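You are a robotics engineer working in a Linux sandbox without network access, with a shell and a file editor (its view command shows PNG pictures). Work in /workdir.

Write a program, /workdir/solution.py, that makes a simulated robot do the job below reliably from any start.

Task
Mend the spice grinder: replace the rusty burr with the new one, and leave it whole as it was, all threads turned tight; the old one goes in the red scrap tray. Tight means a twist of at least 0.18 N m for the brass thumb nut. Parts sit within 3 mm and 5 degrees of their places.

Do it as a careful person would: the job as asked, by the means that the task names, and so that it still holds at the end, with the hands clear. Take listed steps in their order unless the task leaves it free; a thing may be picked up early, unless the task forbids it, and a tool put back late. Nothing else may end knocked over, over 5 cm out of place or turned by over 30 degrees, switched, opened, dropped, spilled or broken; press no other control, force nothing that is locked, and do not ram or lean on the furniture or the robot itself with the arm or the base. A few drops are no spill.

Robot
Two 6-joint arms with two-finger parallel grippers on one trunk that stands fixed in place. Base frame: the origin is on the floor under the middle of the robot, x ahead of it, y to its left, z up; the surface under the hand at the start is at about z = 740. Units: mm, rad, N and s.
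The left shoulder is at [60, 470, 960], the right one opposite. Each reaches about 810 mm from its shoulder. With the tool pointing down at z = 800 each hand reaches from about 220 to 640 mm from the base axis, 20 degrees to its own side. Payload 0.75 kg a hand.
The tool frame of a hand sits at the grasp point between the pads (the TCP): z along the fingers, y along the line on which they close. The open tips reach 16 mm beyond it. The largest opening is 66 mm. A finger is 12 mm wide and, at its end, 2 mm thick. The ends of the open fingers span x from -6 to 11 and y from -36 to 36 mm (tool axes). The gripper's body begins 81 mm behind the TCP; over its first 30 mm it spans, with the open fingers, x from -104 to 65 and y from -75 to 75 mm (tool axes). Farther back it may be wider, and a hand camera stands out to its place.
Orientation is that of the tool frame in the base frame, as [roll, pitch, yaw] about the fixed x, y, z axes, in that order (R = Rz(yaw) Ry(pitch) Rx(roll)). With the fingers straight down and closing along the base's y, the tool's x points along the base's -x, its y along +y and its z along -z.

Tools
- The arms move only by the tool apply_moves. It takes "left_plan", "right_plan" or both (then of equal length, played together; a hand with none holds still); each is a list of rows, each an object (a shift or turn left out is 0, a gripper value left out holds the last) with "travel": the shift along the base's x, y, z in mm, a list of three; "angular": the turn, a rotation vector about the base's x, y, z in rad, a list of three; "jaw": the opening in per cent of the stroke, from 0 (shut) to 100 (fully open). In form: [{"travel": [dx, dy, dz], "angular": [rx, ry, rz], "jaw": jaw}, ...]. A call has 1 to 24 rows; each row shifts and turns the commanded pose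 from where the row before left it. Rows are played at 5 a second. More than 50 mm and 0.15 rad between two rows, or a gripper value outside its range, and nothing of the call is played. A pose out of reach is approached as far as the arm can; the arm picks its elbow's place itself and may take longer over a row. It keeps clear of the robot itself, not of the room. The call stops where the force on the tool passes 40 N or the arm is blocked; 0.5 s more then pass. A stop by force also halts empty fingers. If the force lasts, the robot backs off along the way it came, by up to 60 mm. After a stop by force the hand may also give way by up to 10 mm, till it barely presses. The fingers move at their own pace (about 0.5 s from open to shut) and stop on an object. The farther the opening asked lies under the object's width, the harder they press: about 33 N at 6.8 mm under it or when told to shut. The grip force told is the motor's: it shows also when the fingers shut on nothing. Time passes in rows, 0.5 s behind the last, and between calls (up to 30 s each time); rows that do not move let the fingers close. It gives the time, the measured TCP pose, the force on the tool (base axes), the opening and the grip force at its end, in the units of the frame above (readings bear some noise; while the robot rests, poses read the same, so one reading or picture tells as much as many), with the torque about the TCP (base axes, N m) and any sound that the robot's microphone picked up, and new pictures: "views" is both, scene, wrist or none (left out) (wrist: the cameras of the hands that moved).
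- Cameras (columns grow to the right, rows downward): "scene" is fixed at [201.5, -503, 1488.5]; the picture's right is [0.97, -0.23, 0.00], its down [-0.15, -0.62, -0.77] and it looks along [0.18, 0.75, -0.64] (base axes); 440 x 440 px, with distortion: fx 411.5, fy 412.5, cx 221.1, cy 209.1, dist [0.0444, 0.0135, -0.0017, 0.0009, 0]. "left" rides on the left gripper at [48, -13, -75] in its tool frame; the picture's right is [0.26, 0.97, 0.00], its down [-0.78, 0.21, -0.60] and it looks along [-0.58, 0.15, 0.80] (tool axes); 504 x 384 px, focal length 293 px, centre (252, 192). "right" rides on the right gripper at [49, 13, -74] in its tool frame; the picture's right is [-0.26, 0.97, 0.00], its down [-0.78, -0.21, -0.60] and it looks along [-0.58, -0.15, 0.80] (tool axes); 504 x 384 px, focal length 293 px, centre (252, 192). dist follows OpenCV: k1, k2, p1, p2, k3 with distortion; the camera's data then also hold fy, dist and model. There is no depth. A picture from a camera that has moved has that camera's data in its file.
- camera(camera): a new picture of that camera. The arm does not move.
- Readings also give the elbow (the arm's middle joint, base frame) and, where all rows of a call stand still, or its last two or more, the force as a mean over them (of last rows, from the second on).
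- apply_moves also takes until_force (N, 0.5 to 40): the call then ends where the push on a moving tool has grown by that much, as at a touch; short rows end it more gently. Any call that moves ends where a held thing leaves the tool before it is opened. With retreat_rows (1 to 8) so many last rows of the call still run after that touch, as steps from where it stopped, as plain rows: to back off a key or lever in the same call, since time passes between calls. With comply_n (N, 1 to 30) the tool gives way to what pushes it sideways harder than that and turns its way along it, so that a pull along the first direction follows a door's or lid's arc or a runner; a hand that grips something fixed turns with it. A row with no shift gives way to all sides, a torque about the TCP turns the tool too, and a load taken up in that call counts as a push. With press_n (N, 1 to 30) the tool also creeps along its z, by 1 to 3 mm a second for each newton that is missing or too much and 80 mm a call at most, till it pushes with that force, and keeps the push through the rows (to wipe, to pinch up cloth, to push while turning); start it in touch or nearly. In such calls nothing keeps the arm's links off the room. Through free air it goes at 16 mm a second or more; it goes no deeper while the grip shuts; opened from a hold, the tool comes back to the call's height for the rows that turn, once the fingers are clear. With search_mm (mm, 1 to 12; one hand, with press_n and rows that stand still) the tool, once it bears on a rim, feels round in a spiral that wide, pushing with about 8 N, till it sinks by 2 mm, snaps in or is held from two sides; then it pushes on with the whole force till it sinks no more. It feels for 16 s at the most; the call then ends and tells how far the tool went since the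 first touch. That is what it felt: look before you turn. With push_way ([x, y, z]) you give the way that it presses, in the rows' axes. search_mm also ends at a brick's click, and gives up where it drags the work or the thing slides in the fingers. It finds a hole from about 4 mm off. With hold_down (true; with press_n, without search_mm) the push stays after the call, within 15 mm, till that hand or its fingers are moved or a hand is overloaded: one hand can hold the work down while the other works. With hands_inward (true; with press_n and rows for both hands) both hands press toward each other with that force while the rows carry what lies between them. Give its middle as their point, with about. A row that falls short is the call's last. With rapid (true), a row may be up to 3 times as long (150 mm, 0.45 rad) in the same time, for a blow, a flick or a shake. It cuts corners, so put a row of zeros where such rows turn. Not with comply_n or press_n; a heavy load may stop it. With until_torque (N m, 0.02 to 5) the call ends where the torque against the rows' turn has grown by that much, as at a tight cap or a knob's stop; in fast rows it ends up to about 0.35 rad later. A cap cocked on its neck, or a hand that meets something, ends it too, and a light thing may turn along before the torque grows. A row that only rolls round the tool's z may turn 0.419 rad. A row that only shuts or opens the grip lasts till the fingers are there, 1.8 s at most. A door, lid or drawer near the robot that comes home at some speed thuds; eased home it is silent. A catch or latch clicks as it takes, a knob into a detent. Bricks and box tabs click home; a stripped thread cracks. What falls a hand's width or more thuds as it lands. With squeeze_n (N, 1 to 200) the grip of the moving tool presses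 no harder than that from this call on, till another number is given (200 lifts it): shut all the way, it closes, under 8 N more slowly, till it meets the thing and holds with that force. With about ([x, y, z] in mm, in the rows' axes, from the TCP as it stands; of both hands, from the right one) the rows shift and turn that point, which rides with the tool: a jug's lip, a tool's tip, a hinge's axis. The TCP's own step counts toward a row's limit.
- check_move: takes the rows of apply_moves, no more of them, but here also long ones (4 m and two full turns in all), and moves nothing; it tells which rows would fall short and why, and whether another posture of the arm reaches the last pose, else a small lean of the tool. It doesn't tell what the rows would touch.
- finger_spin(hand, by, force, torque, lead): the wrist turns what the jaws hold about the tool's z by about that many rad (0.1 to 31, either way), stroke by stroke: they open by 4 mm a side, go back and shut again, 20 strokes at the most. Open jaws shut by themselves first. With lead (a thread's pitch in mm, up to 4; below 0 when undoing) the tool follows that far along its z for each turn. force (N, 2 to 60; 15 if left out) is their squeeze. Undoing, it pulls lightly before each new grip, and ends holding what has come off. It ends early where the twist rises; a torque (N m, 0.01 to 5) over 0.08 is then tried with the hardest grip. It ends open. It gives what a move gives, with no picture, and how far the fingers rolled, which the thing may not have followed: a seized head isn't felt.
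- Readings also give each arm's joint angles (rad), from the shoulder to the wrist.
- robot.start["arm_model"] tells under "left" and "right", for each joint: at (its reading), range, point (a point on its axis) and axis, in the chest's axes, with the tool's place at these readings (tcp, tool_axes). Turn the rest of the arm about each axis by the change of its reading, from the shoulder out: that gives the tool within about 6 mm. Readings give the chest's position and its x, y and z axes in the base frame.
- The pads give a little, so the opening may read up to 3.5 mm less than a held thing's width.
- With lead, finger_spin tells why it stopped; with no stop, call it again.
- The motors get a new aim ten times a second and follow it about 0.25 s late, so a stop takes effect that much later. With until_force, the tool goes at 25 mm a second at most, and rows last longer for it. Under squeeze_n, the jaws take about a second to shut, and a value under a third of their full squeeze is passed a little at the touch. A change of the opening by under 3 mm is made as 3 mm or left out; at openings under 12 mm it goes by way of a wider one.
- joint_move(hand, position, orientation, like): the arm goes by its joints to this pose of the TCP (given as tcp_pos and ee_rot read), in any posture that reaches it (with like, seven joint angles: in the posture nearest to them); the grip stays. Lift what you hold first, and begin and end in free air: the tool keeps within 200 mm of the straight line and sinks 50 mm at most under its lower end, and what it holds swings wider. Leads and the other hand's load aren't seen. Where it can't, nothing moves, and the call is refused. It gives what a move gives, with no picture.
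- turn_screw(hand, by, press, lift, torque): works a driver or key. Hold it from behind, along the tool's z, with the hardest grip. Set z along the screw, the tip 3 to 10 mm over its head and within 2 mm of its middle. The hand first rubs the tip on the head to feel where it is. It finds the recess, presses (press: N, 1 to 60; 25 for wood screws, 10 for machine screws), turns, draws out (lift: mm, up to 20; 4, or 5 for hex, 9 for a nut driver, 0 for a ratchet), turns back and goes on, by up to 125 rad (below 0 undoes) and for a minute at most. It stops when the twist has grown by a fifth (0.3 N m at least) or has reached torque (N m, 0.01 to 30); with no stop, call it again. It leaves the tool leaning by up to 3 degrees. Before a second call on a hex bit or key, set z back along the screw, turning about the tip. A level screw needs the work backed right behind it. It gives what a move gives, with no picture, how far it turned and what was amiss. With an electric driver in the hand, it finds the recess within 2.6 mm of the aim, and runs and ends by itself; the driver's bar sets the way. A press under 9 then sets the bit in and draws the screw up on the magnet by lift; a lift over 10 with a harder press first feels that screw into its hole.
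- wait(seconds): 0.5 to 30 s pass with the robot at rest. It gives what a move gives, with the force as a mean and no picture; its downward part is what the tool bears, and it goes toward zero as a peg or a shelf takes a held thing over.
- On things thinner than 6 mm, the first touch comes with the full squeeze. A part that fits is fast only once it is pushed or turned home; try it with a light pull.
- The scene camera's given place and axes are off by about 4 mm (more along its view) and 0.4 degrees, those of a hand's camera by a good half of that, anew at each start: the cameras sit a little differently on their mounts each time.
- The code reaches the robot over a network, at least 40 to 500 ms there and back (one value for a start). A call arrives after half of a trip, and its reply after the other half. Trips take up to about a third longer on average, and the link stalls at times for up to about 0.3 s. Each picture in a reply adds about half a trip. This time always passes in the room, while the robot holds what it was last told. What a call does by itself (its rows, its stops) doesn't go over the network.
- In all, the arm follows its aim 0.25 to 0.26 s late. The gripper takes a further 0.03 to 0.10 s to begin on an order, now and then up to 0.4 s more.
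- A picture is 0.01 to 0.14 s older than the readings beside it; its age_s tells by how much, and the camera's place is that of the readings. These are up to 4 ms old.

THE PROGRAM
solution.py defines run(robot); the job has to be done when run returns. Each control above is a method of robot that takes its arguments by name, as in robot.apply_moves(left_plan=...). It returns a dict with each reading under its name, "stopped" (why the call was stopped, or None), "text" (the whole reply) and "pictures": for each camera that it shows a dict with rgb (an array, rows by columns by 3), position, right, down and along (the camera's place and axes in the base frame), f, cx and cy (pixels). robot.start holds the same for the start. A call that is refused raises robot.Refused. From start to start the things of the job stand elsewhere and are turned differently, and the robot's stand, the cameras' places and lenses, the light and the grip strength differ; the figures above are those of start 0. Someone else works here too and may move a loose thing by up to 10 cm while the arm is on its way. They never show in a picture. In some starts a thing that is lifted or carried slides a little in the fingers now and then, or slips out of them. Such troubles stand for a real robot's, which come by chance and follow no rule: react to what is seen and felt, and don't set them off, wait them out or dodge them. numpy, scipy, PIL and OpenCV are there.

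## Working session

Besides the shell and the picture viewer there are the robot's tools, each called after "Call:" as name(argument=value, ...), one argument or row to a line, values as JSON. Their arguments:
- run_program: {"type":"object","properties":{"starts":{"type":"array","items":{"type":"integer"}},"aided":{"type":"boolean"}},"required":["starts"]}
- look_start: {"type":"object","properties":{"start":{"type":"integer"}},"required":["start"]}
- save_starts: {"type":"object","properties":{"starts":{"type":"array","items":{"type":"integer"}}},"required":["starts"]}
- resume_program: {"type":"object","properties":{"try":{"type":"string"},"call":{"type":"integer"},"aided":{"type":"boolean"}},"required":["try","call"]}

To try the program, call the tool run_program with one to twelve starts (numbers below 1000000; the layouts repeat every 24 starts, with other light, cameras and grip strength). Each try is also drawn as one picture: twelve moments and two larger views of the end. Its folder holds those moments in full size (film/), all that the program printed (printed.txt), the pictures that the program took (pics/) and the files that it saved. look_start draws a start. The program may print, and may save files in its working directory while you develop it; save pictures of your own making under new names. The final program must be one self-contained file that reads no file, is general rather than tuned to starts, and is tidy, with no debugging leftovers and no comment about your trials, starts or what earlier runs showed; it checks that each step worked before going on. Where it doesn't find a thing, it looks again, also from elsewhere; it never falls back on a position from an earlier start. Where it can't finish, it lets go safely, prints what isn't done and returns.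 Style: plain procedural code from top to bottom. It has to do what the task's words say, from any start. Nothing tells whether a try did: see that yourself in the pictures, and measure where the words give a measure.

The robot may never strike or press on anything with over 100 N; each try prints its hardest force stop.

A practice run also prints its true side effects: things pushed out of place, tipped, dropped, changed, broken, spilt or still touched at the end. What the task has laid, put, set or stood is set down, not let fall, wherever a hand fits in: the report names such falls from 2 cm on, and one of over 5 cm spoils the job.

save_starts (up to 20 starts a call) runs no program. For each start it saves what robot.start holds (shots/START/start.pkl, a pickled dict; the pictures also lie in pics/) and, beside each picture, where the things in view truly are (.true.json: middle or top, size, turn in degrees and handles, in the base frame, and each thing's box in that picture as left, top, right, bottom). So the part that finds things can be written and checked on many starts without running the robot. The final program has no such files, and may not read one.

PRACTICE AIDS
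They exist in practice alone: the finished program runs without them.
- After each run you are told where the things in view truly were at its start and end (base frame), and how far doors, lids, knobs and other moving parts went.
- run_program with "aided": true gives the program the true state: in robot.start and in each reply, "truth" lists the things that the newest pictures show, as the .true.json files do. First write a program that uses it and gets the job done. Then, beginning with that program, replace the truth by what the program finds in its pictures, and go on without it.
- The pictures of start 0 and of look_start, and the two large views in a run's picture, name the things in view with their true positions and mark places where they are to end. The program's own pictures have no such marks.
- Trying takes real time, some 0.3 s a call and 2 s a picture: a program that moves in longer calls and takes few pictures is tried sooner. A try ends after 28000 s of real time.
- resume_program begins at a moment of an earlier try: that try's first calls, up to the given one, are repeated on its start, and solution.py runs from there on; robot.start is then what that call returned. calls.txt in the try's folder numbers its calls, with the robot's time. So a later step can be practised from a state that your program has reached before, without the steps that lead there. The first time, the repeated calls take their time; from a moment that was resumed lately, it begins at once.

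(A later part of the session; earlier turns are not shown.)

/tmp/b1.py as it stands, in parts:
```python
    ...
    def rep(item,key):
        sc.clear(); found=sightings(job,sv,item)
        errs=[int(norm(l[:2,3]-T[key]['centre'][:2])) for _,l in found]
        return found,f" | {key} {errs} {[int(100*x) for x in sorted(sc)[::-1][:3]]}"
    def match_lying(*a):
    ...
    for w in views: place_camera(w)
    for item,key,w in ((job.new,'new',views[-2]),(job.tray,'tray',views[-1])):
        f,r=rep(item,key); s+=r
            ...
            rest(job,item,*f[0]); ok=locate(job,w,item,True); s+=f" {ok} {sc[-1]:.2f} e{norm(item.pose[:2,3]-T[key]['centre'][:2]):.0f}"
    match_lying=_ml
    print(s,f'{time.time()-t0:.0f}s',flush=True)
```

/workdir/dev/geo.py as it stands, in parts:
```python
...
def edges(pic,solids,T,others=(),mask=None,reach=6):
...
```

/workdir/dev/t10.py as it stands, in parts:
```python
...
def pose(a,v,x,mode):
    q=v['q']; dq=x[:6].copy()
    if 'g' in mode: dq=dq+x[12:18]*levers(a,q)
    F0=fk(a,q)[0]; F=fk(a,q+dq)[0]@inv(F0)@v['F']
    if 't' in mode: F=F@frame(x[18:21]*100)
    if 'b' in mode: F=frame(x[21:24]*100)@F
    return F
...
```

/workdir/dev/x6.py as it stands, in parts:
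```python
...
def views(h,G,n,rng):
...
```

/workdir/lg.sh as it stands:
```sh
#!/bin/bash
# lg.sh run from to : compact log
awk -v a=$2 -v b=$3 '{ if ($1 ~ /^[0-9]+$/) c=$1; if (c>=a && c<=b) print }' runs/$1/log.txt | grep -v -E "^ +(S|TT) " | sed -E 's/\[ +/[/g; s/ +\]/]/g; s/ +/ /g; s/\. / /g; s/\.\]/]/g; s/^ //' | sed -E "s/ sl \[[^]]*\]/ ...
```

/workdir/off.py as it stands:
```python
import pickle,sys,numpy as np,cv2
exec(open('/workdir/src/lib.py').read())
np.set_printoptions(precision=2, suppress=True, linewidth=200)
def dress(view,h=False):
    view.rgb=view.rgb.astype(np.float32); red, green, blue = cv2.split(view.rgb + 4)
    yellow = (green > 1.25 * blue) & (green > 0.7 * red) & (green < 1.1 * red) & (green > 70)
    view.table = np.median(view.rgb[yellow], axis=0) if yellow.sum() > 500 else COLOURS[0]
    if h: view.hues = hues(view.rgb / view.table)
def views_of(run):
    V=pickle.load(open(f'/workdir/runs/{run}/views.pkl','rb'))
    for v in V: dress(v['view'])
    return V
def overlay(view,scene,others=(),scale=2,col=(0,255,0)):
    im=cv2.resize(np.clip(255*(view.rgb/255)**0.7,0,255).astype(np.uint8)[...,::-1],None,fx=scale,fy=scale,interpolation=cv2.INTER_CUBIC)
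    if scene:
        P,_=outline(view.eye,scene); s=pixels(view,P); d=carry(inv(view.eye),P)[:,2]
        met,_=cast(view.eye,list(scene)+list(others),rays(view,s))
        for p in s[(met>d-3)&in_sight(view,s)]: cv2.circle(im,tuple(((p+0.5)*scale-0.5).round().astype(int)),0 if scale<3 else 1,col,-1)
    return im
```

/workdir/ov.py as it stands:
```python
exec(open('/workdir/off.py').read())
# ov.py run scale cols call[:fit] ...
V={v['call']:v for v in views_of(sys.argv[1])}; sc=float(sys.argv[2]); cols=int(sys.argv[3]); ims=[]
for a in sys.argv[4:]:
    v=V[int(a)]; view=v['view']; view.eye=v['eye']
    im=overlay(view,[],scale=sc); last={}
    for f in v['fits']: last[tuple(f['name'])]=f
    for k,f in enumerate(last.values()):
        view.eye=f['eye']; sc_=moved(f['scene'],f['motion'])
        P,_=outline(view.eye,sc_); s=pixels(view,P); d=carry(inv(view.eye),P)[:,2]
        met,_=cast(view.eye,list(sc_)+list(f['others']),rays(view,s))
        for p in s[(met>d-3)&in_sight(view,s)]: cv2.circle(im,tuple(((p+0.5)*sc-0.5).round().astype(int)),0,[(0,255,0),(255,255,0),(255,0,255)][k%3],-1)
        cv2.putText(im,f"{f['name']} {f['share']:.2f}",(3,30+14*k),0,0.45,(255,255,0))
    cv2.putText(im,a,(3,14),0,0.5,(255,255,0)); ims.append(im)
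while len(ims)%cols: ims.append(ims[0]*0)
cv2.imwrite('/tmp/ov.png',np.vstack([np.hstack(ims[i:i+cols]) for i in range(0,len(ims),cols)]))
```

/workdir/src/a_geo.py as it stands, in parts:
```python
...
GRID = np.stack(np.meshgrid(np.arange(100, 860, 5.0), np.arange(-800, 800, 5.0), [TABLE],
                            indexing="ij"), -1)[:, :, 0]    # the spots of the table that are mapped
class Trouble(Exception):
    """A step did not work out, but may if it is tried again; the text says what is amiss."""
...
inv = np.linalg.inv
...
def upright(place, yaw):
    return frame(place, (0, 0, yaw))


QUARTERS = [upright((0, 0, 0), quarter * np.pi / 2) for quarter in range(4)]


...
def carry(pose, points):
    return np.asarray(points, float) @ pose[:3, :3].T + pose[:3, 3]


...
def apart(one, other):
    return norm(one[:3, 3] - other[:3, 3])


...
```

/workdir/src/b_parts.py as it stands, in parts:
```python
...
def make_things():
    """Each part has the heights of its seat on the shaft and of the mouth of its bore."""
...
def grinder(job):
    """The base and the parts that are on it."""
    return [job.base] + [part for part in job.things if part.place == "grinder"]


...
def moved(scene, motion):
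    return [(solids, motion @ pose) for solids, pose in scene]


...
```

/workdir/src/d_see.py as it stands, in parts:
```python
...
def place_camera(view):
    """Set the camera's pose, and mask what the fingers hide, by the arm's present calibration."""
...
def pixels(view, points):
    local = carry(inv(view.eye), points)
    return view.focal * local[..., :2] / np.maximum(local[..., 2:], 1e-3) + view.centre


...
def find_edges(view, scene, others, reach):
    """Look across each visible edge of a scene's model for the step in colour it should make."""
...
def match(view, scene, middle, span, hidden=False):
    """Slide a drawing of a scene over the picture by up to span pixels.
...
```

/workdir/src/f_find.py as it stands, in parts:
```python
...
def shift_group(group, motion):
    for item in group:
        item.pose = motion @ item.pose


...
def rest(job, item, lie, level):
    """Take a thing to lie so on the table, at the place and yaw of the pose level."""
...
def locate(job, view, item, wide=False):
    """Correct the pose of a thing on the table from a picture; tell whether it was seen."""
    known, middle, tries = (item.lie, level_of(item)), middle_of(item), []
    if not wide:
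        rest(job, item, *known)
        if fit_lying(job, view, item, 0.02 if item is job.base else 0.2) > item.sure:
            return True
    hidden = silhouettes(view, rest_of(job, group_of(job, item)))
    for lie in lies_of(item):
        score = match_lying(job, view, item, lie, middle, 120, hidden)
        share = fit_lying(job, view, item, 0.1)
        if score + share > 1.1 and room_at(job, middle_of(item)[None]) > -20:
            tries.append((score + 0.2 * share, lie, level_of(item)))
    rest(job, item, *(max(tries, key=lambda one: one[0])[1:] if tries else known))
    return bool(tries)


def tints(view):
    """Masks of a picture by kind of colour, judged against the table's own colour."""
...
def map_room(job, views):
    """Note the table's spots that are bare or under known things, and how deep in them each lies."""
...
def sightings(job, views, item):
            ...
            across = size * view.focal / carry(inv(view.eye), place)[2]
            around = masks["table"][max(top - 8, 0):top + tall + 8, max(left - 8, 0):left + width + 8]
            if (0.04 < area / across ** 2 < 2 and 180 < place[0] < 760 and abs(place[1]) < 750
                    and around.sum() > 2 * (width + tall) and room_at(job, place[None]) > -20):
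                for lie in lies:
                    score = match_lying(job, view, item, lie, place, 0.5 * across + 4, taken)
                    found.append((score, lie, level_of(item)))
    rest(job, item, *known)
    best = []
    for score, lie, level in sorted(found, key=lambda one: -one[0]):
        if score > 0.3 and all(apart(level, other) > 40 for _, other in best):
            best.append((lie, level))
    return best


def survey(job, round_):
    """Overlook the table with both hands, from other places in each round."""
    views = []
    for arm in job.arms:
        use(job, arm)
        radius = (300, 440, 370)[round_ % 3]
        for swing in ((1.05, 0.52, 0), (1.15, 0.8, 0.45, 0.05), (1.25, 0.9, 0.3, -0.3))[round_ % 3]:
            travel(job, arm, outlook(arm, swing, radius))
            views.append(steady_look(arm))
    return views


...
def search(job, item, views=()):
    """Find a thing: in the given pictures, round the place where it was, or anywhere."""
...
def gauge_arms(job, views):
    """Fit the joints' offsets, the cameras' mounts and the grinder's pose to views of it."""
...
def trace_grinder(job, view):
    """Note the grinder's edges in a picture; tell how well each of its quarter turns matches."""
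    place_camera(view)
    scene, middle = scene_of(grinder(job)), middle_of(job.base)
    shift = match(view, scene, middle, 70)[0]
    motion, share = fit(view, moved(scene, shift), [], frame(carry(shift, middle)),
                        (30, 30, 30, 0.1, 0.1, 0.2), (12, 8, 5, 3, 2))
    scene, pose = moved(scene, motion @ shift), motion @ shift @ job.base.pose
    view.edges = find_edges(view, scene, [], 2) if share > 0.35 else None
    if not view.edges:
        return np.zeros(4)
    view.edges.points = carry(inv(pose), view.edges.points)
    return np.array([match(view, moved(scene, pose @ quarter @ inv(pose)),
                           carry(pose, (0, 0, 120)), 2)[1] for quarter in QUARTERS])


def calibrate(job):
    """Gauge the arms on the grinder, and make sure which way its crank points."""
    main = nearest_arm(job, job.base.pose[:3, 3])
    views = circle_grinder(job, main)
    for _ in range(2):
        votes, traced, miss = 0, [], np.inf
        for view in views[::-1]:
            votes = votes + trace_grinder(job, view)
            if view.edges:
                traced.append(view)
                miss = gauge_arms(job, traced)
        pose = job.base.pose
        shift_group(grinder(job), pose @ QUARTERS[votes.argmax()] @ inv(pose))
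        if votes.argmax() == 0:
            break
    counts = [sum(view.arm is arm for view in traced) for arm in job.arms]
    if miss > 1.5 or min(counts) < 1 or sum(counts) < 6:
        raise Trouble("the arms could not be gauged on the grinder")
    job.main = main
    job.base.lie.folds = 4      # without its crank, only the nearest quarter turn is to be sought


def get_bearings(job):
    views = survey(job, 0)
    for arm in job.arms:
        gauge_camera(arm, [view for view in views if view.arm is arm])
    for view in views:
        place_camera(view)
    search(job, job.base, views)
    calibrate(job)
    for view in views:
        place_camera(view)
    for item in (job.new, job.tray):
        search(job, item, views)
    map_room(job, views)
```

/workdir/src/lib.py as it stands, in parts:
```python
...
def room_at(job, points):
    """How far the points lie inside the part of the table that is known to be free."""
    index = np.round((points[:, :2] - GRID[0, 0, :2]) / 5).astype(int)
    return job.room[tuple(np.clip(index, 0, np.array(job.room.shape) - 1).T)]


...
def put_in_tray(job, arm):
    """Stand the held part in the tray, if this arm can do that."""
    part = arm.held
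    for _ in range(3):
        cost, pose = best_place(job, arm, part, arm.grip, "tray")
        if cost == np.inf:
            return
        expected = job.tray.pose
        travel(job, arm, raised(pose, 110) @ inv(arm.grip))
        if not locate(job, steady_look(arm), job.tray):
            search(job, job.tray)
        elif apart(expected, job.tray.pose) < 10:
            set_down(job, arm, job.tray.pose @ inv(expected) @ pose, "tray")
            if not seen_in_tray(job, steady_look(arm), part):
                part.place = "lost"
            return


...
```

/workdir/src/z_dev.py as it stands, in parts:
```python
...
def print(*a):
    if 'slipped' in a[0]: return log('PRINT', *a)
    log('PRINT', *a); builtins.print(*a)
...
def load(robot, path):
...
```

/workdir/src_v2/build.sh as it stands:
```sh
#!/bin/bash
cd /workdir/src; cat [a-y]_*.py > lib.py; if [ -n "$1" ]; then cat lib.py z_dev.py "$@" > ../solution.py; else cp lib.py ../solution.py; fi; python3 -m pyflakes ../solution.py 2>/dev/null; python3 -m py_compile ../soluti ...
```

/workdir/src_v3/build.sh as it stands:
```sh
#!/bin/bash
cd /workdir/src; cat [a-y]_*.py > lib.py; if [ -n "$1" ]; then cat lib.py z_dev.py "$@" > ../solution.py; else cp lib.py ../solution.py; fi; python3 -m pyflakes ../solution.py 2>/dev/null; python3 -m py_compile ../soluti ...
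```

```bash
cd /workdir/src; cat > /tmp/ed.py <<'E'
def sub(f, a, b, n=1):
    s=open(f).read(); assert s.count(a)>=1, (f,a); 
    assert n!=1 or s.count(a)==1, (f,a,s.count(a))
    open(f,'w').write(s.replace(a,b))
def cut(f, start, end, new):
    s=open(f).read(); i=s.index(start); j=s.index(end,i+1) if end else len(s)
    open(f,'w').write(s[:i]+new+s[j:])
E
python3 - <<'E'
exec(open('/tmp/ed.py').read())
sub('f_find.py','''    for item in (job.new, job.tray):
        search(job, item, views)
    map_room(job, views)
''','''    for item in (job.tray, job.new):
        search(job, item, views)
        map_room(job, views)
''')
E
./build.sh; cd ..; python3 - <<'E'
s=open('/tmp/b1.py').read()
s=s.replace("((job.new,'new',views[-2]),(job.tray,'tray',views[-1]))","((job.tray,'tray',views[-1]),(job.new,'new',views[-2]))").replace("    match_lying=_ml\n","        map_room(job,sv)\n    match_lying=_ml\n").replace("    print(s,","    s+=f' room {room_at(job,job.new.pose[None,:3,3])} {[l[:2,3].round().tolist() for _,l in f]}'\n    print(name[4:],s[s.index('| new'):],")
open('/tmp/b1.py','w').write(s)
E
export OMP_NUM_THREADS=1 OPENBLAS_NUM_THREADS=1; python3 /tmp/b1.py 0 > /tmp/b1a.txt 2>&1 & python3 /tmp/b1.py 1 > /tmp/b1b.txt 2>&1; wait; cat /tmp/b1a.txt /tmp/b1b.txt; grep -n "did not get round" -B14 runs/023_start13/log.txt | sed -n 1,32p | cut -c1-170
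```

```text
start0 | new [3, 175, 113] [74, 71, 70] True 0.75 e4 room [145.98] [[554.0, 253.0], [684.0, 373.0], [658.0, 305.0]] 20s
start10 | new [1, 526, 412, 502, 176, 514] [52, 52, 48] True 0.60 e1 room [165.] [[399.0, 53.0], [272.0, -456.0], [234.0, -323.0], [334.0, -443.0], [224.0, 31.0], [420.0, -459.0]] 20s
start2 | new [8, 360, 548] [52, 40, 32] True 0.55 e5 room [110.] [[291.0, 91.0], [654.0, 25.0], [381.0, -453.0]] 21s
start4 | new [11, 287] [53, 46, 43] True 0.58 e14 room [70.97] [[264.0, -337.0], [284.0, -622.0]] 22s
start6 | new [1, 323, 387, 264] [73, 72, 65] True 0.75 e3 room [69.92] [[447.0, -88.0], [710.0, 102.0], [423.0, -476.0], [354.0, -337.0]] 16s
start8 | new [2, 316, 139, 200] [63, 62, 60] True 0.67 e3 room [87.95] [[586.0, 180.0], [279.0, 105.0], [670.0, 293.0], [645.0, 374.0]] 20s
start12 | new [7, 215, 455, 250, 497] [63, 63, 58] True 0.59 e7 room [210.] [[395.0, 5.0], [190.0, 53.0], [353.0, -443.0], [173.0, -92.0], [601.0, -446.0]] 20s
start14 | new [5, 201, 569, 535] [58, 56, 42] True 0.66 e2 room [190.] [[383.0, 20.0], [189.0, 84.0], [372.0, -544.0], [473.0, -502.0]] 18s
start16 | new [2, 430, 520] [56, 54, 54] True 0.59 e4 room [174.77] [[505.0, 12.0], [673.0, 411.0], [409.0, -497.0]] 21s
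start18 | new [6, 567, 517, 481] [59, 58, 57] True 0.71 e8 room [143.88] [[539.0, -48.0], [261.0, -550.0], [348.0, -536.0], [640.0, 416.0]] 18s
start20 | new [14, 559] [66, 66, 66] True 0.67 e11 room [161.81] [[541.0, -68.0], [444.0, -634.0]] 20s
start22 | new [1, 292, 468, 225, 492, 412, 285] [56, 46, 41] True 0.68 e2 room [185.] [[472.0, -52.0], [283.0, -276.0], [367.0, -507.0], [690.0, 2.0], [613.0, 421.0], [632.0, 329.0], [660.0, 163.0]] 20s
start1 | new [5, 148, 399, 533] [56, 50, 48] True 0.61 e3 room [110.] [[342.0, -268.0], [208.0, -216.0], [444.0, -656.0], [677.0, 151.0]] 31s
start11 | new [2, 540] [57, 57, 47] True 0.60 e3 room [59.92] [[292.0, -11.0], [653.0, 393.0]] 17s
start3 | new [80, 443, 378] [71, 70, 70] True 0.75 e4 room [232.94] [[633.0, 49.0], [282.0, -290.0], [720.0, 400.0]] 20s
start5 | new [5, 534, 561, 532] [61, 58, 47] True 0.66 e4 room [170.91] [[512.0, 59.0], [346.0, -446.0], [293.0, -455.0], [619.0, -458.0]] 16s
start7 | new [451, 6, 411] [63, 60, 53] False 0.00 e451 room [52.95] [[611.0, 340.0], [311.0, 1.0], [719.0, -4.0]] 19s
start9 | new [323, 4, 449, 541] [54, 50, 44] False 0.00 e324 room [42.95] [[683.0, 424.0], [471.0, 174.0], [225.0, -198.0], [360.0, -352.0]] 16s
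start13 | new [6, 481, 517, 431] [71, 59, 46] True 0.74 e8 room [84.92] [[576.0, -119.0], [385.0, -568.0], [635.0, 390.0], [601.0, 306.0]] 21s
start15 | new [4, 462, 487] [54, 54, 54] True 0.61 e3 room [109.95] [[323.0, 22.0], [345.0, -442.0], [720.0, 297.0]] 20s
start17 | new [11, 247] [71, 61, 61] True 0.73 e7 room [185.] [[411.0, -82.0], [653.0, 10.0]] 18s
start19 | new [4, 631] [67, 66, 66] True 0.65 e6 room [195.] [[477.0, 136.0], [283.0, 736.0]] 17s
start21 | new [7, 310, 549, 203] [59, 58, 55] True 0.55 e8 room [200.] [[481.0, 39.0], [736.0, 227.0], [364.0, -496.0], [689.0, 79.0]] 20s
start23 | new [8] [60, 52, 26] True 0.60 e9 room [185.] [[384.0, 122.0]] 16s
416- 283  547.1 l reach_for/take [391.6 156.6 936. ] q5 0.65 w 46.0 F [ 0.6  0.7 -0.3] M [ 0  2 -5] sl [ 2 -8  2 -1 -7 -2] 
417-   STOP 284 stopped in row 4 (left hand): the force on the tool changed by as much as was asked; the commanded pose now lies on the row's line, as far along as the to
418- 284  549.1 l reach_for/take [389.1 158.  923.3] q5 0.65 w 46.0 F [-2.4  2.3 -0.3] M [-7  1 -2] sl [ 2 -9  3 -1 -7 -2] 
419- 285  551.0 l reach_for/take [390.5 155.5 967.2] q5 0.65 w 46.0 F [-1.1  0.2 -0.9] M [ 2 -2  2] sl [  1 -30  -2  -1   3  -1] 
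420- 286  552.4 l set_jaw/reach_for [390.8 155.7 967.8] q5 0.65 w 46.0 F [-1.4  0.  -0.9] M [-4 -1  1] sl [  1 -30  -1  -1   2   0] 
421- 287  553.6 l travel/reach_for [390.9 155.5 969.7] q5 0.65 w 46.0 F [ 1.3 -0.5 -0.8] M [ 3 -4  1] sl [  2 -33  12   0  -8   0] 
422- 288  554.7 l reset_aim/reach_for [391.3 155.4 966.2] q5 0.65 w 46.0 F [-0.3 -0.3  0.8] M [-4  2  4] sl [ 1 -7  0 -1  2  0] 
423- 289  555.8 l steady_look/reach_for [390.8 155.8 965.4] q5 0.65 w 46.0 F [-0.2 -0.8  0.9] M [ 1  0 -2] sl [ 0 -8 -3  0  2 -1] 
424-       fit 290 ['grinder'] share 0.43 moved [ 0.3 -0.1  0.4] [0.1 0.1 0.1]
425- 291  558.0 l reach_for/take [390.2 156.9 935.3] q5 0.65 w 46.0 F [0.1 0.1 0.9] M [ 1  2 -3] sl [ 2 -8  1  0 -4  2] 
426- 292  559.4 l nudge/settle [390.7 156.3 934.9] q5 0.65 w 46.0 F [ 0.8 -0.4  0.2] M [ 0 -3  2] sl [  4 -18  -7   1  -2   1] 
427-   STOP 293 stopped in row 4 (left hand): the force on the tool changed by as much as was asked; the commanded pose now lies on the row's line, as far along as the to
428- 293  561.7 l reach_for/take [390.6 155.6 922.9] q5 0.65 w 46.0 F [-0.2 -0.9  2.3] M [ 7  0 -1] sl [  4 -19  -6   1  -2   1] 
429- 294  563.5 l reach_for/take [389.3 156.3 966.9] q5 0.65 w 46.0 F [-0.5  0.9 -1.7] M [-3  0  1] sl [  3 -33 -21   2   2   0] 
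430:PRINT the fingers did not get round the hopper; trying again
--
466- 327  607.3 l reach_for/take [391.2 156.9 934.9] q5 0.64 w 46.0 F [ 0.6 -0.6  0.5] M [0 2 1] sl [ 1 -8 -1  1 -1 -5] 
467-   STOP 328 stopped in row 4 (left hand): the force on the tool changed by as much as was asked; the commanded pose now lies on the row's line, as far along as the to
468- 328  609.3 l reach_for/take [388.3 155.7 923.1] q5 0.63 w 46.0 F [-0.7  0.5 -0.7] M [ 2 -4  4] sl [ 1 -8  0  2 -1 -5] 
469- 329  611.1 l reach_for/take [386.6 156.  967.6] q5 0.63 w 46.0 F [ 0.1  0.2 -0.7] M [ 1 -4  3] sl [ -3 -27  -7   3 -10  -6] 
470- 330  612.4 l set_jaw/reach_for [386.9 156.  968.3] q5 0.63 w 46.0 F [-0.1  0.1 -1.9] M [-1 -3  2] sl [ -2 -28  -4   3 -12  -5] 
471- 331  613.7 l travel/reach_for [391.4 153.3 971.2] q5 0.63 w 46.0 F [ 1.8 -1.7  0.3] M [3 3 1] sl [ -4 -31  14  -3 -17   3] 
472- 332  614.7 l reset_aim/reach_for [391.5 154.1 967.6] q5 0.63 w 46.0 F [-1.4 -0.3  0.8] M [3 0 2] sl [ 1 -6 -4  1  2  1] 
473- 333  615.8 l steady_look/reach_for [391.4 154.2 967.2] q5 0.63 w 46.0 F [0.9 0.4 1.3] M [5 2 1] sl [ 1 -5 -5  1  4  1] 
474-       fit 334 ['grinder'] share 0.45 moved [0.  0.1 0.5] [ 0.1  0.1 -0.1]
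475- 335  618.0 l reach_for/take [389.1 156.9 935.3] q5 0.63 w 46.0 F [1.2 0.7 0.7] M [2 2 0] sl [ 2 -5 -3 -1 -2  8] 
476- 336  619.4 l nudge/settle [390.1 156.1 935. ] q5 0.64 w 46.0 F [ 0.6  1.5 -1.2] M [-1 -1  4] sl [  4 -15 -11  -2   0   4] 
477-   STOP 337 stopped in row 4 (left hand): the force on the tool changed by as much as was asked; the commanded pose now lies on the row's line, as far along as the to
478- 337  621.5 l reach_for/take [391.1 155.9 922.8] q5 0.64 w 46.0 F [ 0.3 -0.2  2.1] M [-1 -3  0] sl [  4 -15 -10  -2   0   4] 
479- 338  623.4 l reach_for/take [388.5 156.9 967.5] q5 0.64 w 46.0 F [-0.1  0.  -1.3] M [ 0 -1  0] sl [  2 -40  -7  -4 -24   4] 
480:PRINT the fingers did not get round the hopper; trying again
--
```

```bash
cd /workdir; python3 ov.py 023_start13 1.3 2 290 334; grep -E "==|TT (spice|copper)|S (grinder|hopper)" runs/023_start13/log.txt | cut -c1-110 | head -40; ./lg.sh 023_start13 262 284 150 | tail -22
```

```text
== bearings: call 69 t 167.9 real 269 cpu 42
      S grinder table [391.5 155.3 740. ] yaw 112.7 tilt 0.0
      S hopper grinder [391.5 155.3 840. ] yaw 112.7 tilt 0.0
       TT spice grinder base [389.0, 151.0, 838.0] -20.0 0 [740.0, 936.0]
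       TT copper hopper [389.0, 151.0, 876.0] -20.0 0 [840.0, 912.0]
== lost thumb nut: call 174 t 350.8 real 458 cpu 50
      S grinder table [389.  152.9 740. ] yaw 86.4 tilt 0.0
      S hopper grinder [389.  152.9 840. ] yaw 86.4 tilt 0.0
       TT spice grinder base [386.0, 150.0, 838.0] -23.0 0 [740.0, 936.0]
       TT copper hopper [386.0, 151.0, 876.0] -23.0 0 [840.0, 912.0]
== found thumb nut: call 220 t 434.0 real 537 cpu 64
      S grinder table [389.  152.9 740. ] yaw 86.4 tilt 0.0
      S hopper grinder [389.  152.9 840. ] yaw 86.4 tilt 0.0
       TT spice grinder base [386.0, 150.0, 838.0] -23.0 0 [740.0, 936.0]
       TT copper hopper [386.0, 151.0, 876.0] -23.0 0 [840.0, 912.0]
== done thumb nut: call 220 t 434.0 real 537 cpu 64
      S grinder table [389.  152.9 740. ] yaw 86.4 tilt 0.0
      S hopper grinder [389.  152.9 840. ] yaw 86.4 tilt 0.0
       TT spice grinder base [386.0, 150.0, 838.0] -23.0 0 [740.0, 936.0]
       TT copper hopper [386.0, 151.0, 876.0] -23.0 0 [840.0, 912.0]
== lost crank: call 240 t 468.9 real 577 cpu 65
      S grinder table [389.  154.9 741.3] yaw 86.3 tilt 0.2
      S hopper grinder [388.8 154.6 841.3] yaw 86.3 tilt 0.2
       TT spice grinder base [386.0, 150.0, 838.0] -23.0 0 [740.0, 936.0]
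       TT copper hopper [386.0, 150.0, 876.0] -23.0 0 [840.0, 912.0]
== found crank: call 253 t 503.2 real 625 cpu 77
      S grinder table [389.  154.9 741.3] yaw 86.3 tilt 0.2
      S hopper grinder [388.8 154.6 841.3] yaw 86.3 tilt 0.2
       TT spice grinder base [386.0, 150.0, 838.0] -23.0 0 [740.0, 936.0]
       TT copper hopper [386.0, 150.0, 876.0] -23.0 0 [840.0, 912.0]
== done crank: call 253 t 503.2 real 625 cpu 77
      S grinder table [389.  154.9 741.3] yaw 86.3 tilt 0.2
      S hopper grinder [388.8 154.6 841.3] yaw 86.3 tilt 0.2
       TT spice grinder base [386.0, 150.0, 838.0] -23.0 0 [740.0, 936.0]
       TT copper hopper [386.0, 150.0, 876.0] -23.0 0 [840.0, 912.0]
== dead: call 819 t 1279.8 real 1221 cpu 111
      S grinder table [388.2 155.8 740.1] yaw 87.7 tilt 0.1
      S hopper grinder [388.2 155.6 840.1] yaw 87.7 tilt 0.1
       TT spice grinder base [386.0, 150.0, 838.0] -23.0 0 [740.0, 936.0]
       TT copper hopper [386.0, 151.0, 876.0] -22.0 0 [840.0, 912.0]
fit 266 ['grinder'] share 0.41 moved [-0 -0.1 0.4] [0.1 -0 2.6]
267 525.7 l reach_for/take [389.5 156.3 934.1] q5 0.64 w 46.0 F [0.9 -0.3 0.4] M [-2 3 1] 
STOP 268 stopped in row 4 (left hand): the force on the tool changed by as much as was asked; the commanded pose now lies on the row's line, as far al
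268 527.6 l reach_for/take [390.1 156.5 922.8] q5 0.65 w 46.0 F [-1.3 1.1 -0.4] M [0 -2 3] 
269 529.5 l reach_for/take [389.1 156.8 968.8] q5 0.65 w 46.0 F [-0.6 0.3 -1.6] M [-3 -3 0] 
270 530.7 l set_jaw/reach_for [389.2 156.5 969.4] q5 0.65 w 46.0 F [0.7 -0.1 -1.1] M [-2 -1 4] 
271 532.0 l travel/reach_for [390.3 154.3 970.3] q5 0.65 w 46.0 F [2.2 -2.1 0.6] M [5 0 2] 
272 533.1 l reset_aim/reach_for [390.2 154.8 966.8] q5 0.65 w 46.0 F [-0.4 0.2 0.1] M [1 -1 3] 
273 534.1 l steady_look/reach_for [390 155.1 966] q5 0.65 w 46.0 F [-0.5 -0.4 0.7] M [-4 -4 -1] 
fit 274 ['grinder'] share 0.41 moved [0.2 -0.2 0.3] [0.1 0.1 0.2]
275 536.3 l reach_for/take [390.8 156.8 936.6] q5 0.65 w 46.0 F [0.3 -0.7 1.4] M [0 3 -2] 
STOP 276 stopped in row 4 (left hand): the force on the tool changed by as much as was asked; the commanded pose now lies on the row's line, as far al
276 538.3 l reach_for/take [390.7 156.7 922.9] q5 0.65 w 46.0 F [-0.4 -0.2 1.4] M [8 2 2] 
277 540.1 l reach_for/take [391 155.7 967.8] q5 0.65 w 46.0 F [-0.6 0.7 -1.4] M [-2 -1 1] 
278 541.5 l set_jaw/reach_for [391.3 155.9 968.7] q5 0.65 w 46.0 F [-0.6 0.8 -0.5] M [-1 -1 3] 
279 542.7 l travel/reach_for [392.2 153.2 972.2] q5 0.65 w 46.0 F [2.8 -2.2 0.7] M [6 -2 4] 
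280 543.8 l reset_aim/reach_for [391.1 154.2 967.4] q5 0.65 w 46.0 F [0.1 0.8 0.1] M [-2 -3 -1] 
281 544.9 l steady_look/reach_for [391 154.2 967.2] q5 0.65 w 46.0 F [-0.7 0.6 -0.4] M [1 -3 3] 
fit 282 ['grinder'] share 0.44 moved [0.1 -0.5 0.3] [0.1 0.1 -0.1]
283 547.1 l reach_for/take [391.6 156.6 936] q5 0.65 w 46.0 F [0.6 0.7 -0.3] M [0 2 -5] 
STOP 284 stopped in row 4 (left hand): the force on the tool changed by as much as was asked; the commanded pose now lies on the row's line, as far al
284 549.1 l reach_for/take [389.1 158 923.3] q5 0.65 w 46.0 F [-2.4 2.3 -0.3] M [-7 1 -2] 
```

View /tmp/ov.png

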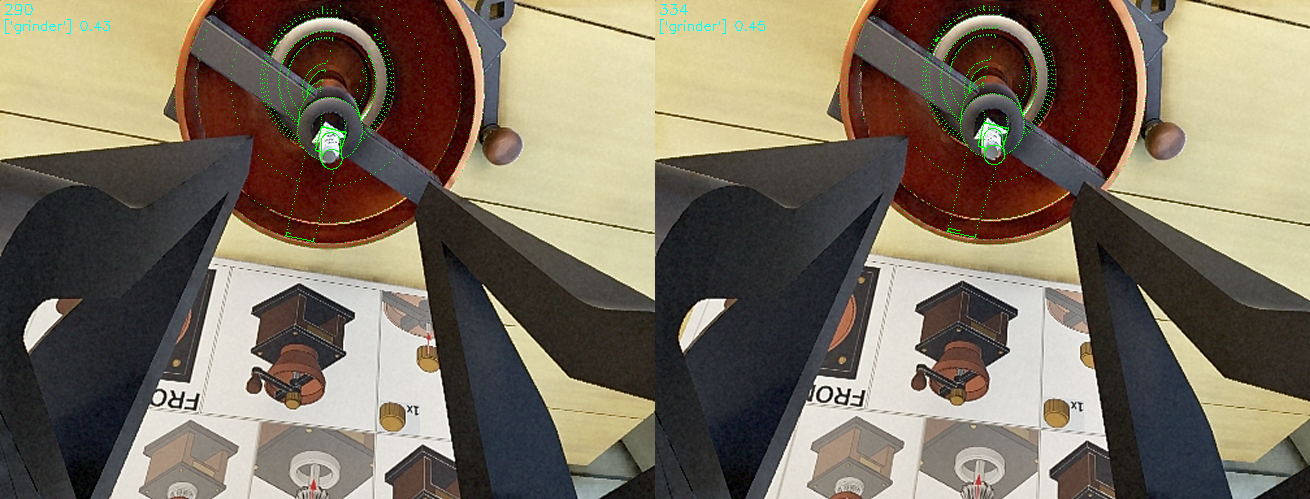

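```bash
cd /workdir/src; python3 - <<'E'
exec(open('/tmp/ed.py').read())
sub('a_geo.py','''QUARTERS = [upright((0, 0, 0), quarter * np.pi / 2) for quarter in range(4)]
''','''TURNS = [upright((0, 0, 0), step * np.pi / 12) for step in range(24)]
''')
sub('f_find.py','''tell how well each of its quarter turns matches."""''','''tell how well it matches at each of its turns."""''')
cut('f_find.py','''    view.edges = find_edges(view, scene, [], 2) if share > 0.35 else None''','def calibrate','''    view.edges = find_edges(view, scene, [], 2) if share > 0.3 else None
    if view.edges:
        view.edges.points = carry(inv(pose), view.edges.points)
    return np.array([match(view, moved(scene, pose @ turn @ inv(pose)), carry(pose, (0, 0, 120)), 4)[1]
                     for turn in TURNS])


''')
cut('f_find.py','''    for _ in range(2):
        votes, traced''','''    job.main = main''','''    for _ in range(3):
        votes, traced, miss = np.zeros(len(TURNS)), [], np.inf
        for view in views[::-1]:
            votes += trace_grinder(job, view)
            if view.edges:
                traced.append(view)
                miss = gauge_arms(job, traced)
        if votes.argmax() == 0:
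            break
        shift_group(grinder(job), job.base.pose @ TURNS[votes.argmax()] @ inv(job.base.pose))
    counts = [sum(view.arm is arm for view in traced) for arm in job.arms]
    if votes.argmax() or miss > 1.5 or min(counts) < 1 or sum(counts) < 6:
        raise Trouble("the arms could not be gauged on the grinder")
''')
cut('f_find.py','''    best = []
    for score, lie, level in sorted(found''','def survey','''    def merit(one):
        return 3 * one[0] + sum(score - 0.3 for score, _, level in found if apart(level, one[2]) < 30)

    found, best = [one for one in found if one[0] > 0.35], []
    for _, lie, level in sorted(found, key=merit, reverse=True):
        if all(apart(level, other) > 40 for _, other in best):
            best.append((lie, level))
    return best


''')
sub('f_find.py','''    rest(job, item, *known)
    def merit''','''    rest(job, item, *known)

    def merit''')
E
./build.sh; cd ..; python3 - <<'E'
s=open('/tmp/b1.py').read()
s=s.replace("    n0=7;","    shift_group(grinder(job), job.base.pose@upright((0,0,0),[2.3,0.8,-1.57,0.3][int(name.split('start')[1])%4])@inv(job.base.pose))\n    n0=7;").replace("print(name[4:],s[s.index('| new'):],","print(s,").replace(" {[l[:2,3].round().tolist() for _,l in f]}","").replace(" {[int(100*x) for x in sorted(sc)[::-1][:3]]}","")
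open('/tmp/b1.py','w').write(s)
E
export OMP_NUM_THREADS=1 OPENBLAS_NUM_THREADS=1; python3 /tmp/b1.py 0 > /tmp/b1a.txt 2>&1 & python3 /tmp/b1.py 1 > /tmp/b1b.txt 2>&1; wait; cat /tmp/b1a.txt /tmp/b1b.txt
```

```text
start0 | base [30, 14, 88, 151, 197] True 0.86 e4.2 y0.1 | tray [6] True 0.96 e3 | new [3, 175, 113] True 0.75 e4 room [145.98] 39s
start10 | base [14, 383, 223] True 0.92 e1.0 y-0.0 | tray [5] True 0.94 e2 | new [1, 526, 176, 412, 502, 514] True 0.60 e1 room [165.] 40s
start2 | base [31, 13, 75, 369, 224, 365, 153] True 0.87 e5.3 y0.2 | tray [4] True 0.95 e4 | new [8] True 0.55 e5 room [110.] 50s
start4 | base [74, 18, 50, 215] True 0.71 e7.0 y-0.6 | tray [7] True 0.95 e10 | new [11, 287] True 0.58 e14 room [70.97] 50s
start6 | base [19, 63, 402, 280] True 0.91 e2.8 y-0.1 | tray [2] True 0.94 e2 | new [1, 323] True 0.75 e3 room [69.92] 36s
start8 | base [10, 87, 278, 52, 57] True 0.91 e2.9 y-0.2 | tray [2] True 0.96 e2 | new [2, 316, 139] True 0.67 e3 room [87.95] 39s
start12 | base [22, 47, 288, 145, 312] True 0.89 e5.8 y-0.2 | tray [7] True 0.95 e9 | new [7, 215, 455, 250] True 0.59 e7 room [210.] 37s
start14 | base [9, 503, 335, 483] True 0.91 e2.4 y-0.0 | tray [4] True 0.95 e3 | new [4, 201, 568, 534] True 0.66 e2 room [190.] 32s
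start16 | base [20, 465, 317, 424, 427] True 0.90 e2.7 y0.3 | tray [2] True 0.96 e2 | new [2, 430] True 0.59 e4 room [174.77] 37s
start18 | base [16, 46, 353, 183] True 0.87 e7.6 y0.7 | tray [10] True 0.95 e8 | new [6, 567, 517, 481] True 0.71 e8 room [143.88] 36s
start20 | base [33, 344] True 0.89 e9.5 y2.0 | tray [13] True 0.96 e12 | new [14, 559] True 0.67 e11 room [161.81] 39s
start22 | base [16, 31, 42, 320] True 0.90 e3.2 y0.6 | tray [3] True 0.95 e3 | new [1, 292, 468, 412, 225, 492] True 0.68 e2 room [185.] 39s
start1 | base [33, 241] True 0.84 e2.4 y0.6 | tray [5] True 0.95 e3 | new [5, 148, 399, 533] True 0.61 e3 room [110.] 37s
start11 | base [3, 215, 351, 374, 114] True 0.90 e5.2 y-0.6 | tray [6] True 0.96 e5 | new [2, 539] True 0.60 e3 room [59.92] 19s
start3 | base [21, 41, 375, 340, 218] True 0.90 e4.7 y-0.8 | tray [8] True 0.95 e6 | new [80, 443] True 0.75 e5 room [232.94] 24s
start5 | base [11, 421, 430, 265] True 0.90 e5.3 y-0.8 | tray [12] True 0.95 e7 | new [5, 534, 561] True 0.66 e4 room [170.91] 38s
start7 | base [29, 149, 326] True 0.89 e12.9 y-1.2 | tray [8] True 0.95 e9 | new [451, 6, 412] False 0.00 e451 room [47.95] 28s
start9 | base [24, 149, 315, 440] True 0.89 e1.3 y0.2 | tray [1] True 0.95 e3 | new [4, 323, 449, 541] True 0.57 e3 room [200.95] 33s
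start13 | base [18, 464, 291] True 0.91 e5.7 y-0.2 | tray [9] True 0.94 e7 | new [6, 481, 517, 431] True 0.74 e8 room [84.92] 44s
start15 | base [17, 348, 174] True 0.90 e2.5 y-0.2 | tray [7] True 0.94 e4 | new [4, 462, 487] True 0.61 e3 room [109.95] 26s
start17 | base [41, 313, 191, 56, 96, 71] True 0.89 e6.6 y-0.8 | tray [9] True 0.95 e5 | new [11, 247] True 0.73 e7 room [185.] 35s
start19 | base [18, 124, 295, 280, 366, 224] True 0.91 e4.9 y0.5 | tray [3] True 0.95 e7 | new [5, 630] True 0.64 e7 room [200.] 20s
start21 | base [24, 38, 343, 222] True 0.90 e6.8 y-0.2 | tray [7] True 0.96 e9 | new [7] True 0.55 e8 room [200.] 34s
start23 | base [26, 32, 298, 252, 376] True 0.87 e9.9 y-0.2 | tray [13] True 0.93 e7 | new [8] True 0.59 e8 room [188.94] 19s
```

```bash
cd /workdir; cat > /tmp/b2.py <<'E'
exec(open('/workdir/off.py').read())
B=pickle.load(open('/workdir/dev/bearings.pkl','rb')); ims=[]
for name,P in (('021_start7',(611,340,758)),('021_start9',(683,424,758))):
    V,truth=B[name]
    for v in V[:3]:
        w=v['view']; dress(w,True); place_camera(w); im=overlay(w,[],scale=0.8); m=tints(w)
        t=cv2.resize(m['table'].astype(np.uint8),im.shape[1::-1])
        cv2.drawContours(im,cv2.findContours(t,cv2.RETR_LIST,cv2.CHAIN_APPROX_NONE)[0],-1,(0,255,0),1)
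        cv2.circle(im,tuple((pixels(w,np.array(P))*0.8).astype(int)),10,(255,0,255),1); ims.append(im)
cv2.imwrite('/tmp/ov.png',np.vstack([np.hstack(ims[i:i+3]) for i in range(0,len(ims),3)]))
E
python3 /tmp/b2.py
```

```text
(no output)
```

View /tmp/ov.png

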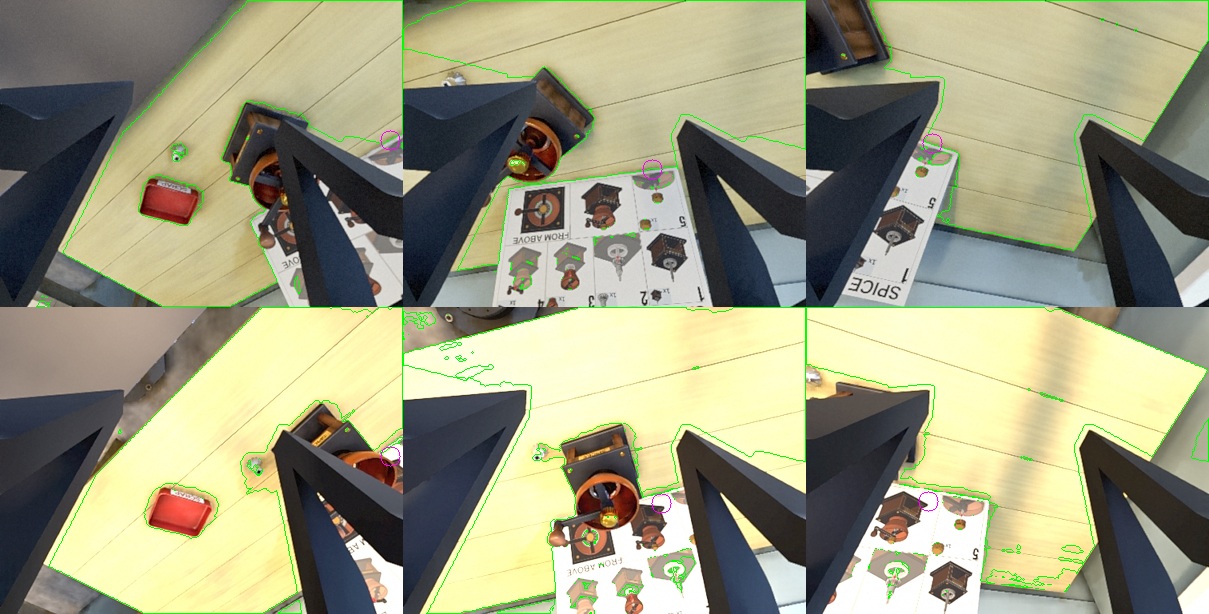

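```bash
cd /workdir; cat > /tmp/b3.py <<'E'
exec(open('/workdir/off.py').read())
import glob
if len(sys.argv)>1: exec(open(sys.argv[1]).read())
B=pickle.load(open('/workdir/dev/bearings.pkl','rb')); ims=[]
for name,(V,truth) in B.items():
    st=sorted(glob.glob(f'/workdir/runs/{name}/state_*.pkl'),key=lambda s:int(s.split('_')[-1][:-4]))[0]
    old=pickle.load(open(st,'rb')); job=make_things()
    for a,b in zip(job.things,old.things): a.pose=b.pose
    sv=[v['view'] for v in V[:6]]
    for w in sv:
        dress(w,True); a=[a for a in old.arms if a.name==w.arm.name][0]; w.arm=a; place_camera(w)
    map_room(job,sv)
    im=np.zeros(job.room.shape+(3,),np.uint8); im[job.room>0]=(90,90,90); im[job.room>20]=(160,160,160); im[job.bare==0]//=2
    L=truth['leaflet']; 
    if name=='021_start7': print(L)
    P=carry(upright(L['centre'],np.radians(L['yaw'])),np.array([(-1,-1,0),(1,-1,0),(1,1,0),(-1,1,0)])*np.array(L['size'])/2)
    cv2.polylines(im,[((P[:,:2]-GRID[0,0,:2])/5)[:,::-1].round().astype(np.int32)],True,(0,0,255))
    for t in (job.base,job.new,job.tray): cv2.circle(im,tuple(((t.pose[:2,3]-GRID[0,0,:2])/5)[::-1].astype(int)),3,(0,255,0))
    im=im[::-1,::-1].copy(); cv2.putText(im,name[9:],(3,12),0,0.4,(255,255,0)); ims.append(im)
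cv2.imwrite('/tmp/ov.png',np.vstack([np.hstack(ims[i:i+4]) for i in range(0,len(ims),4)]))
E
python3 /tmp/b3.py
```

```text
{'name': 'leaflet', 'centre': [692.0, 191.0, 873.0], 'size': [420.0, 193.0, 265.0], 'yaw': -95.0, 'tilt': 0, 'foot_top_z': [740.0, 1005.0]}
```

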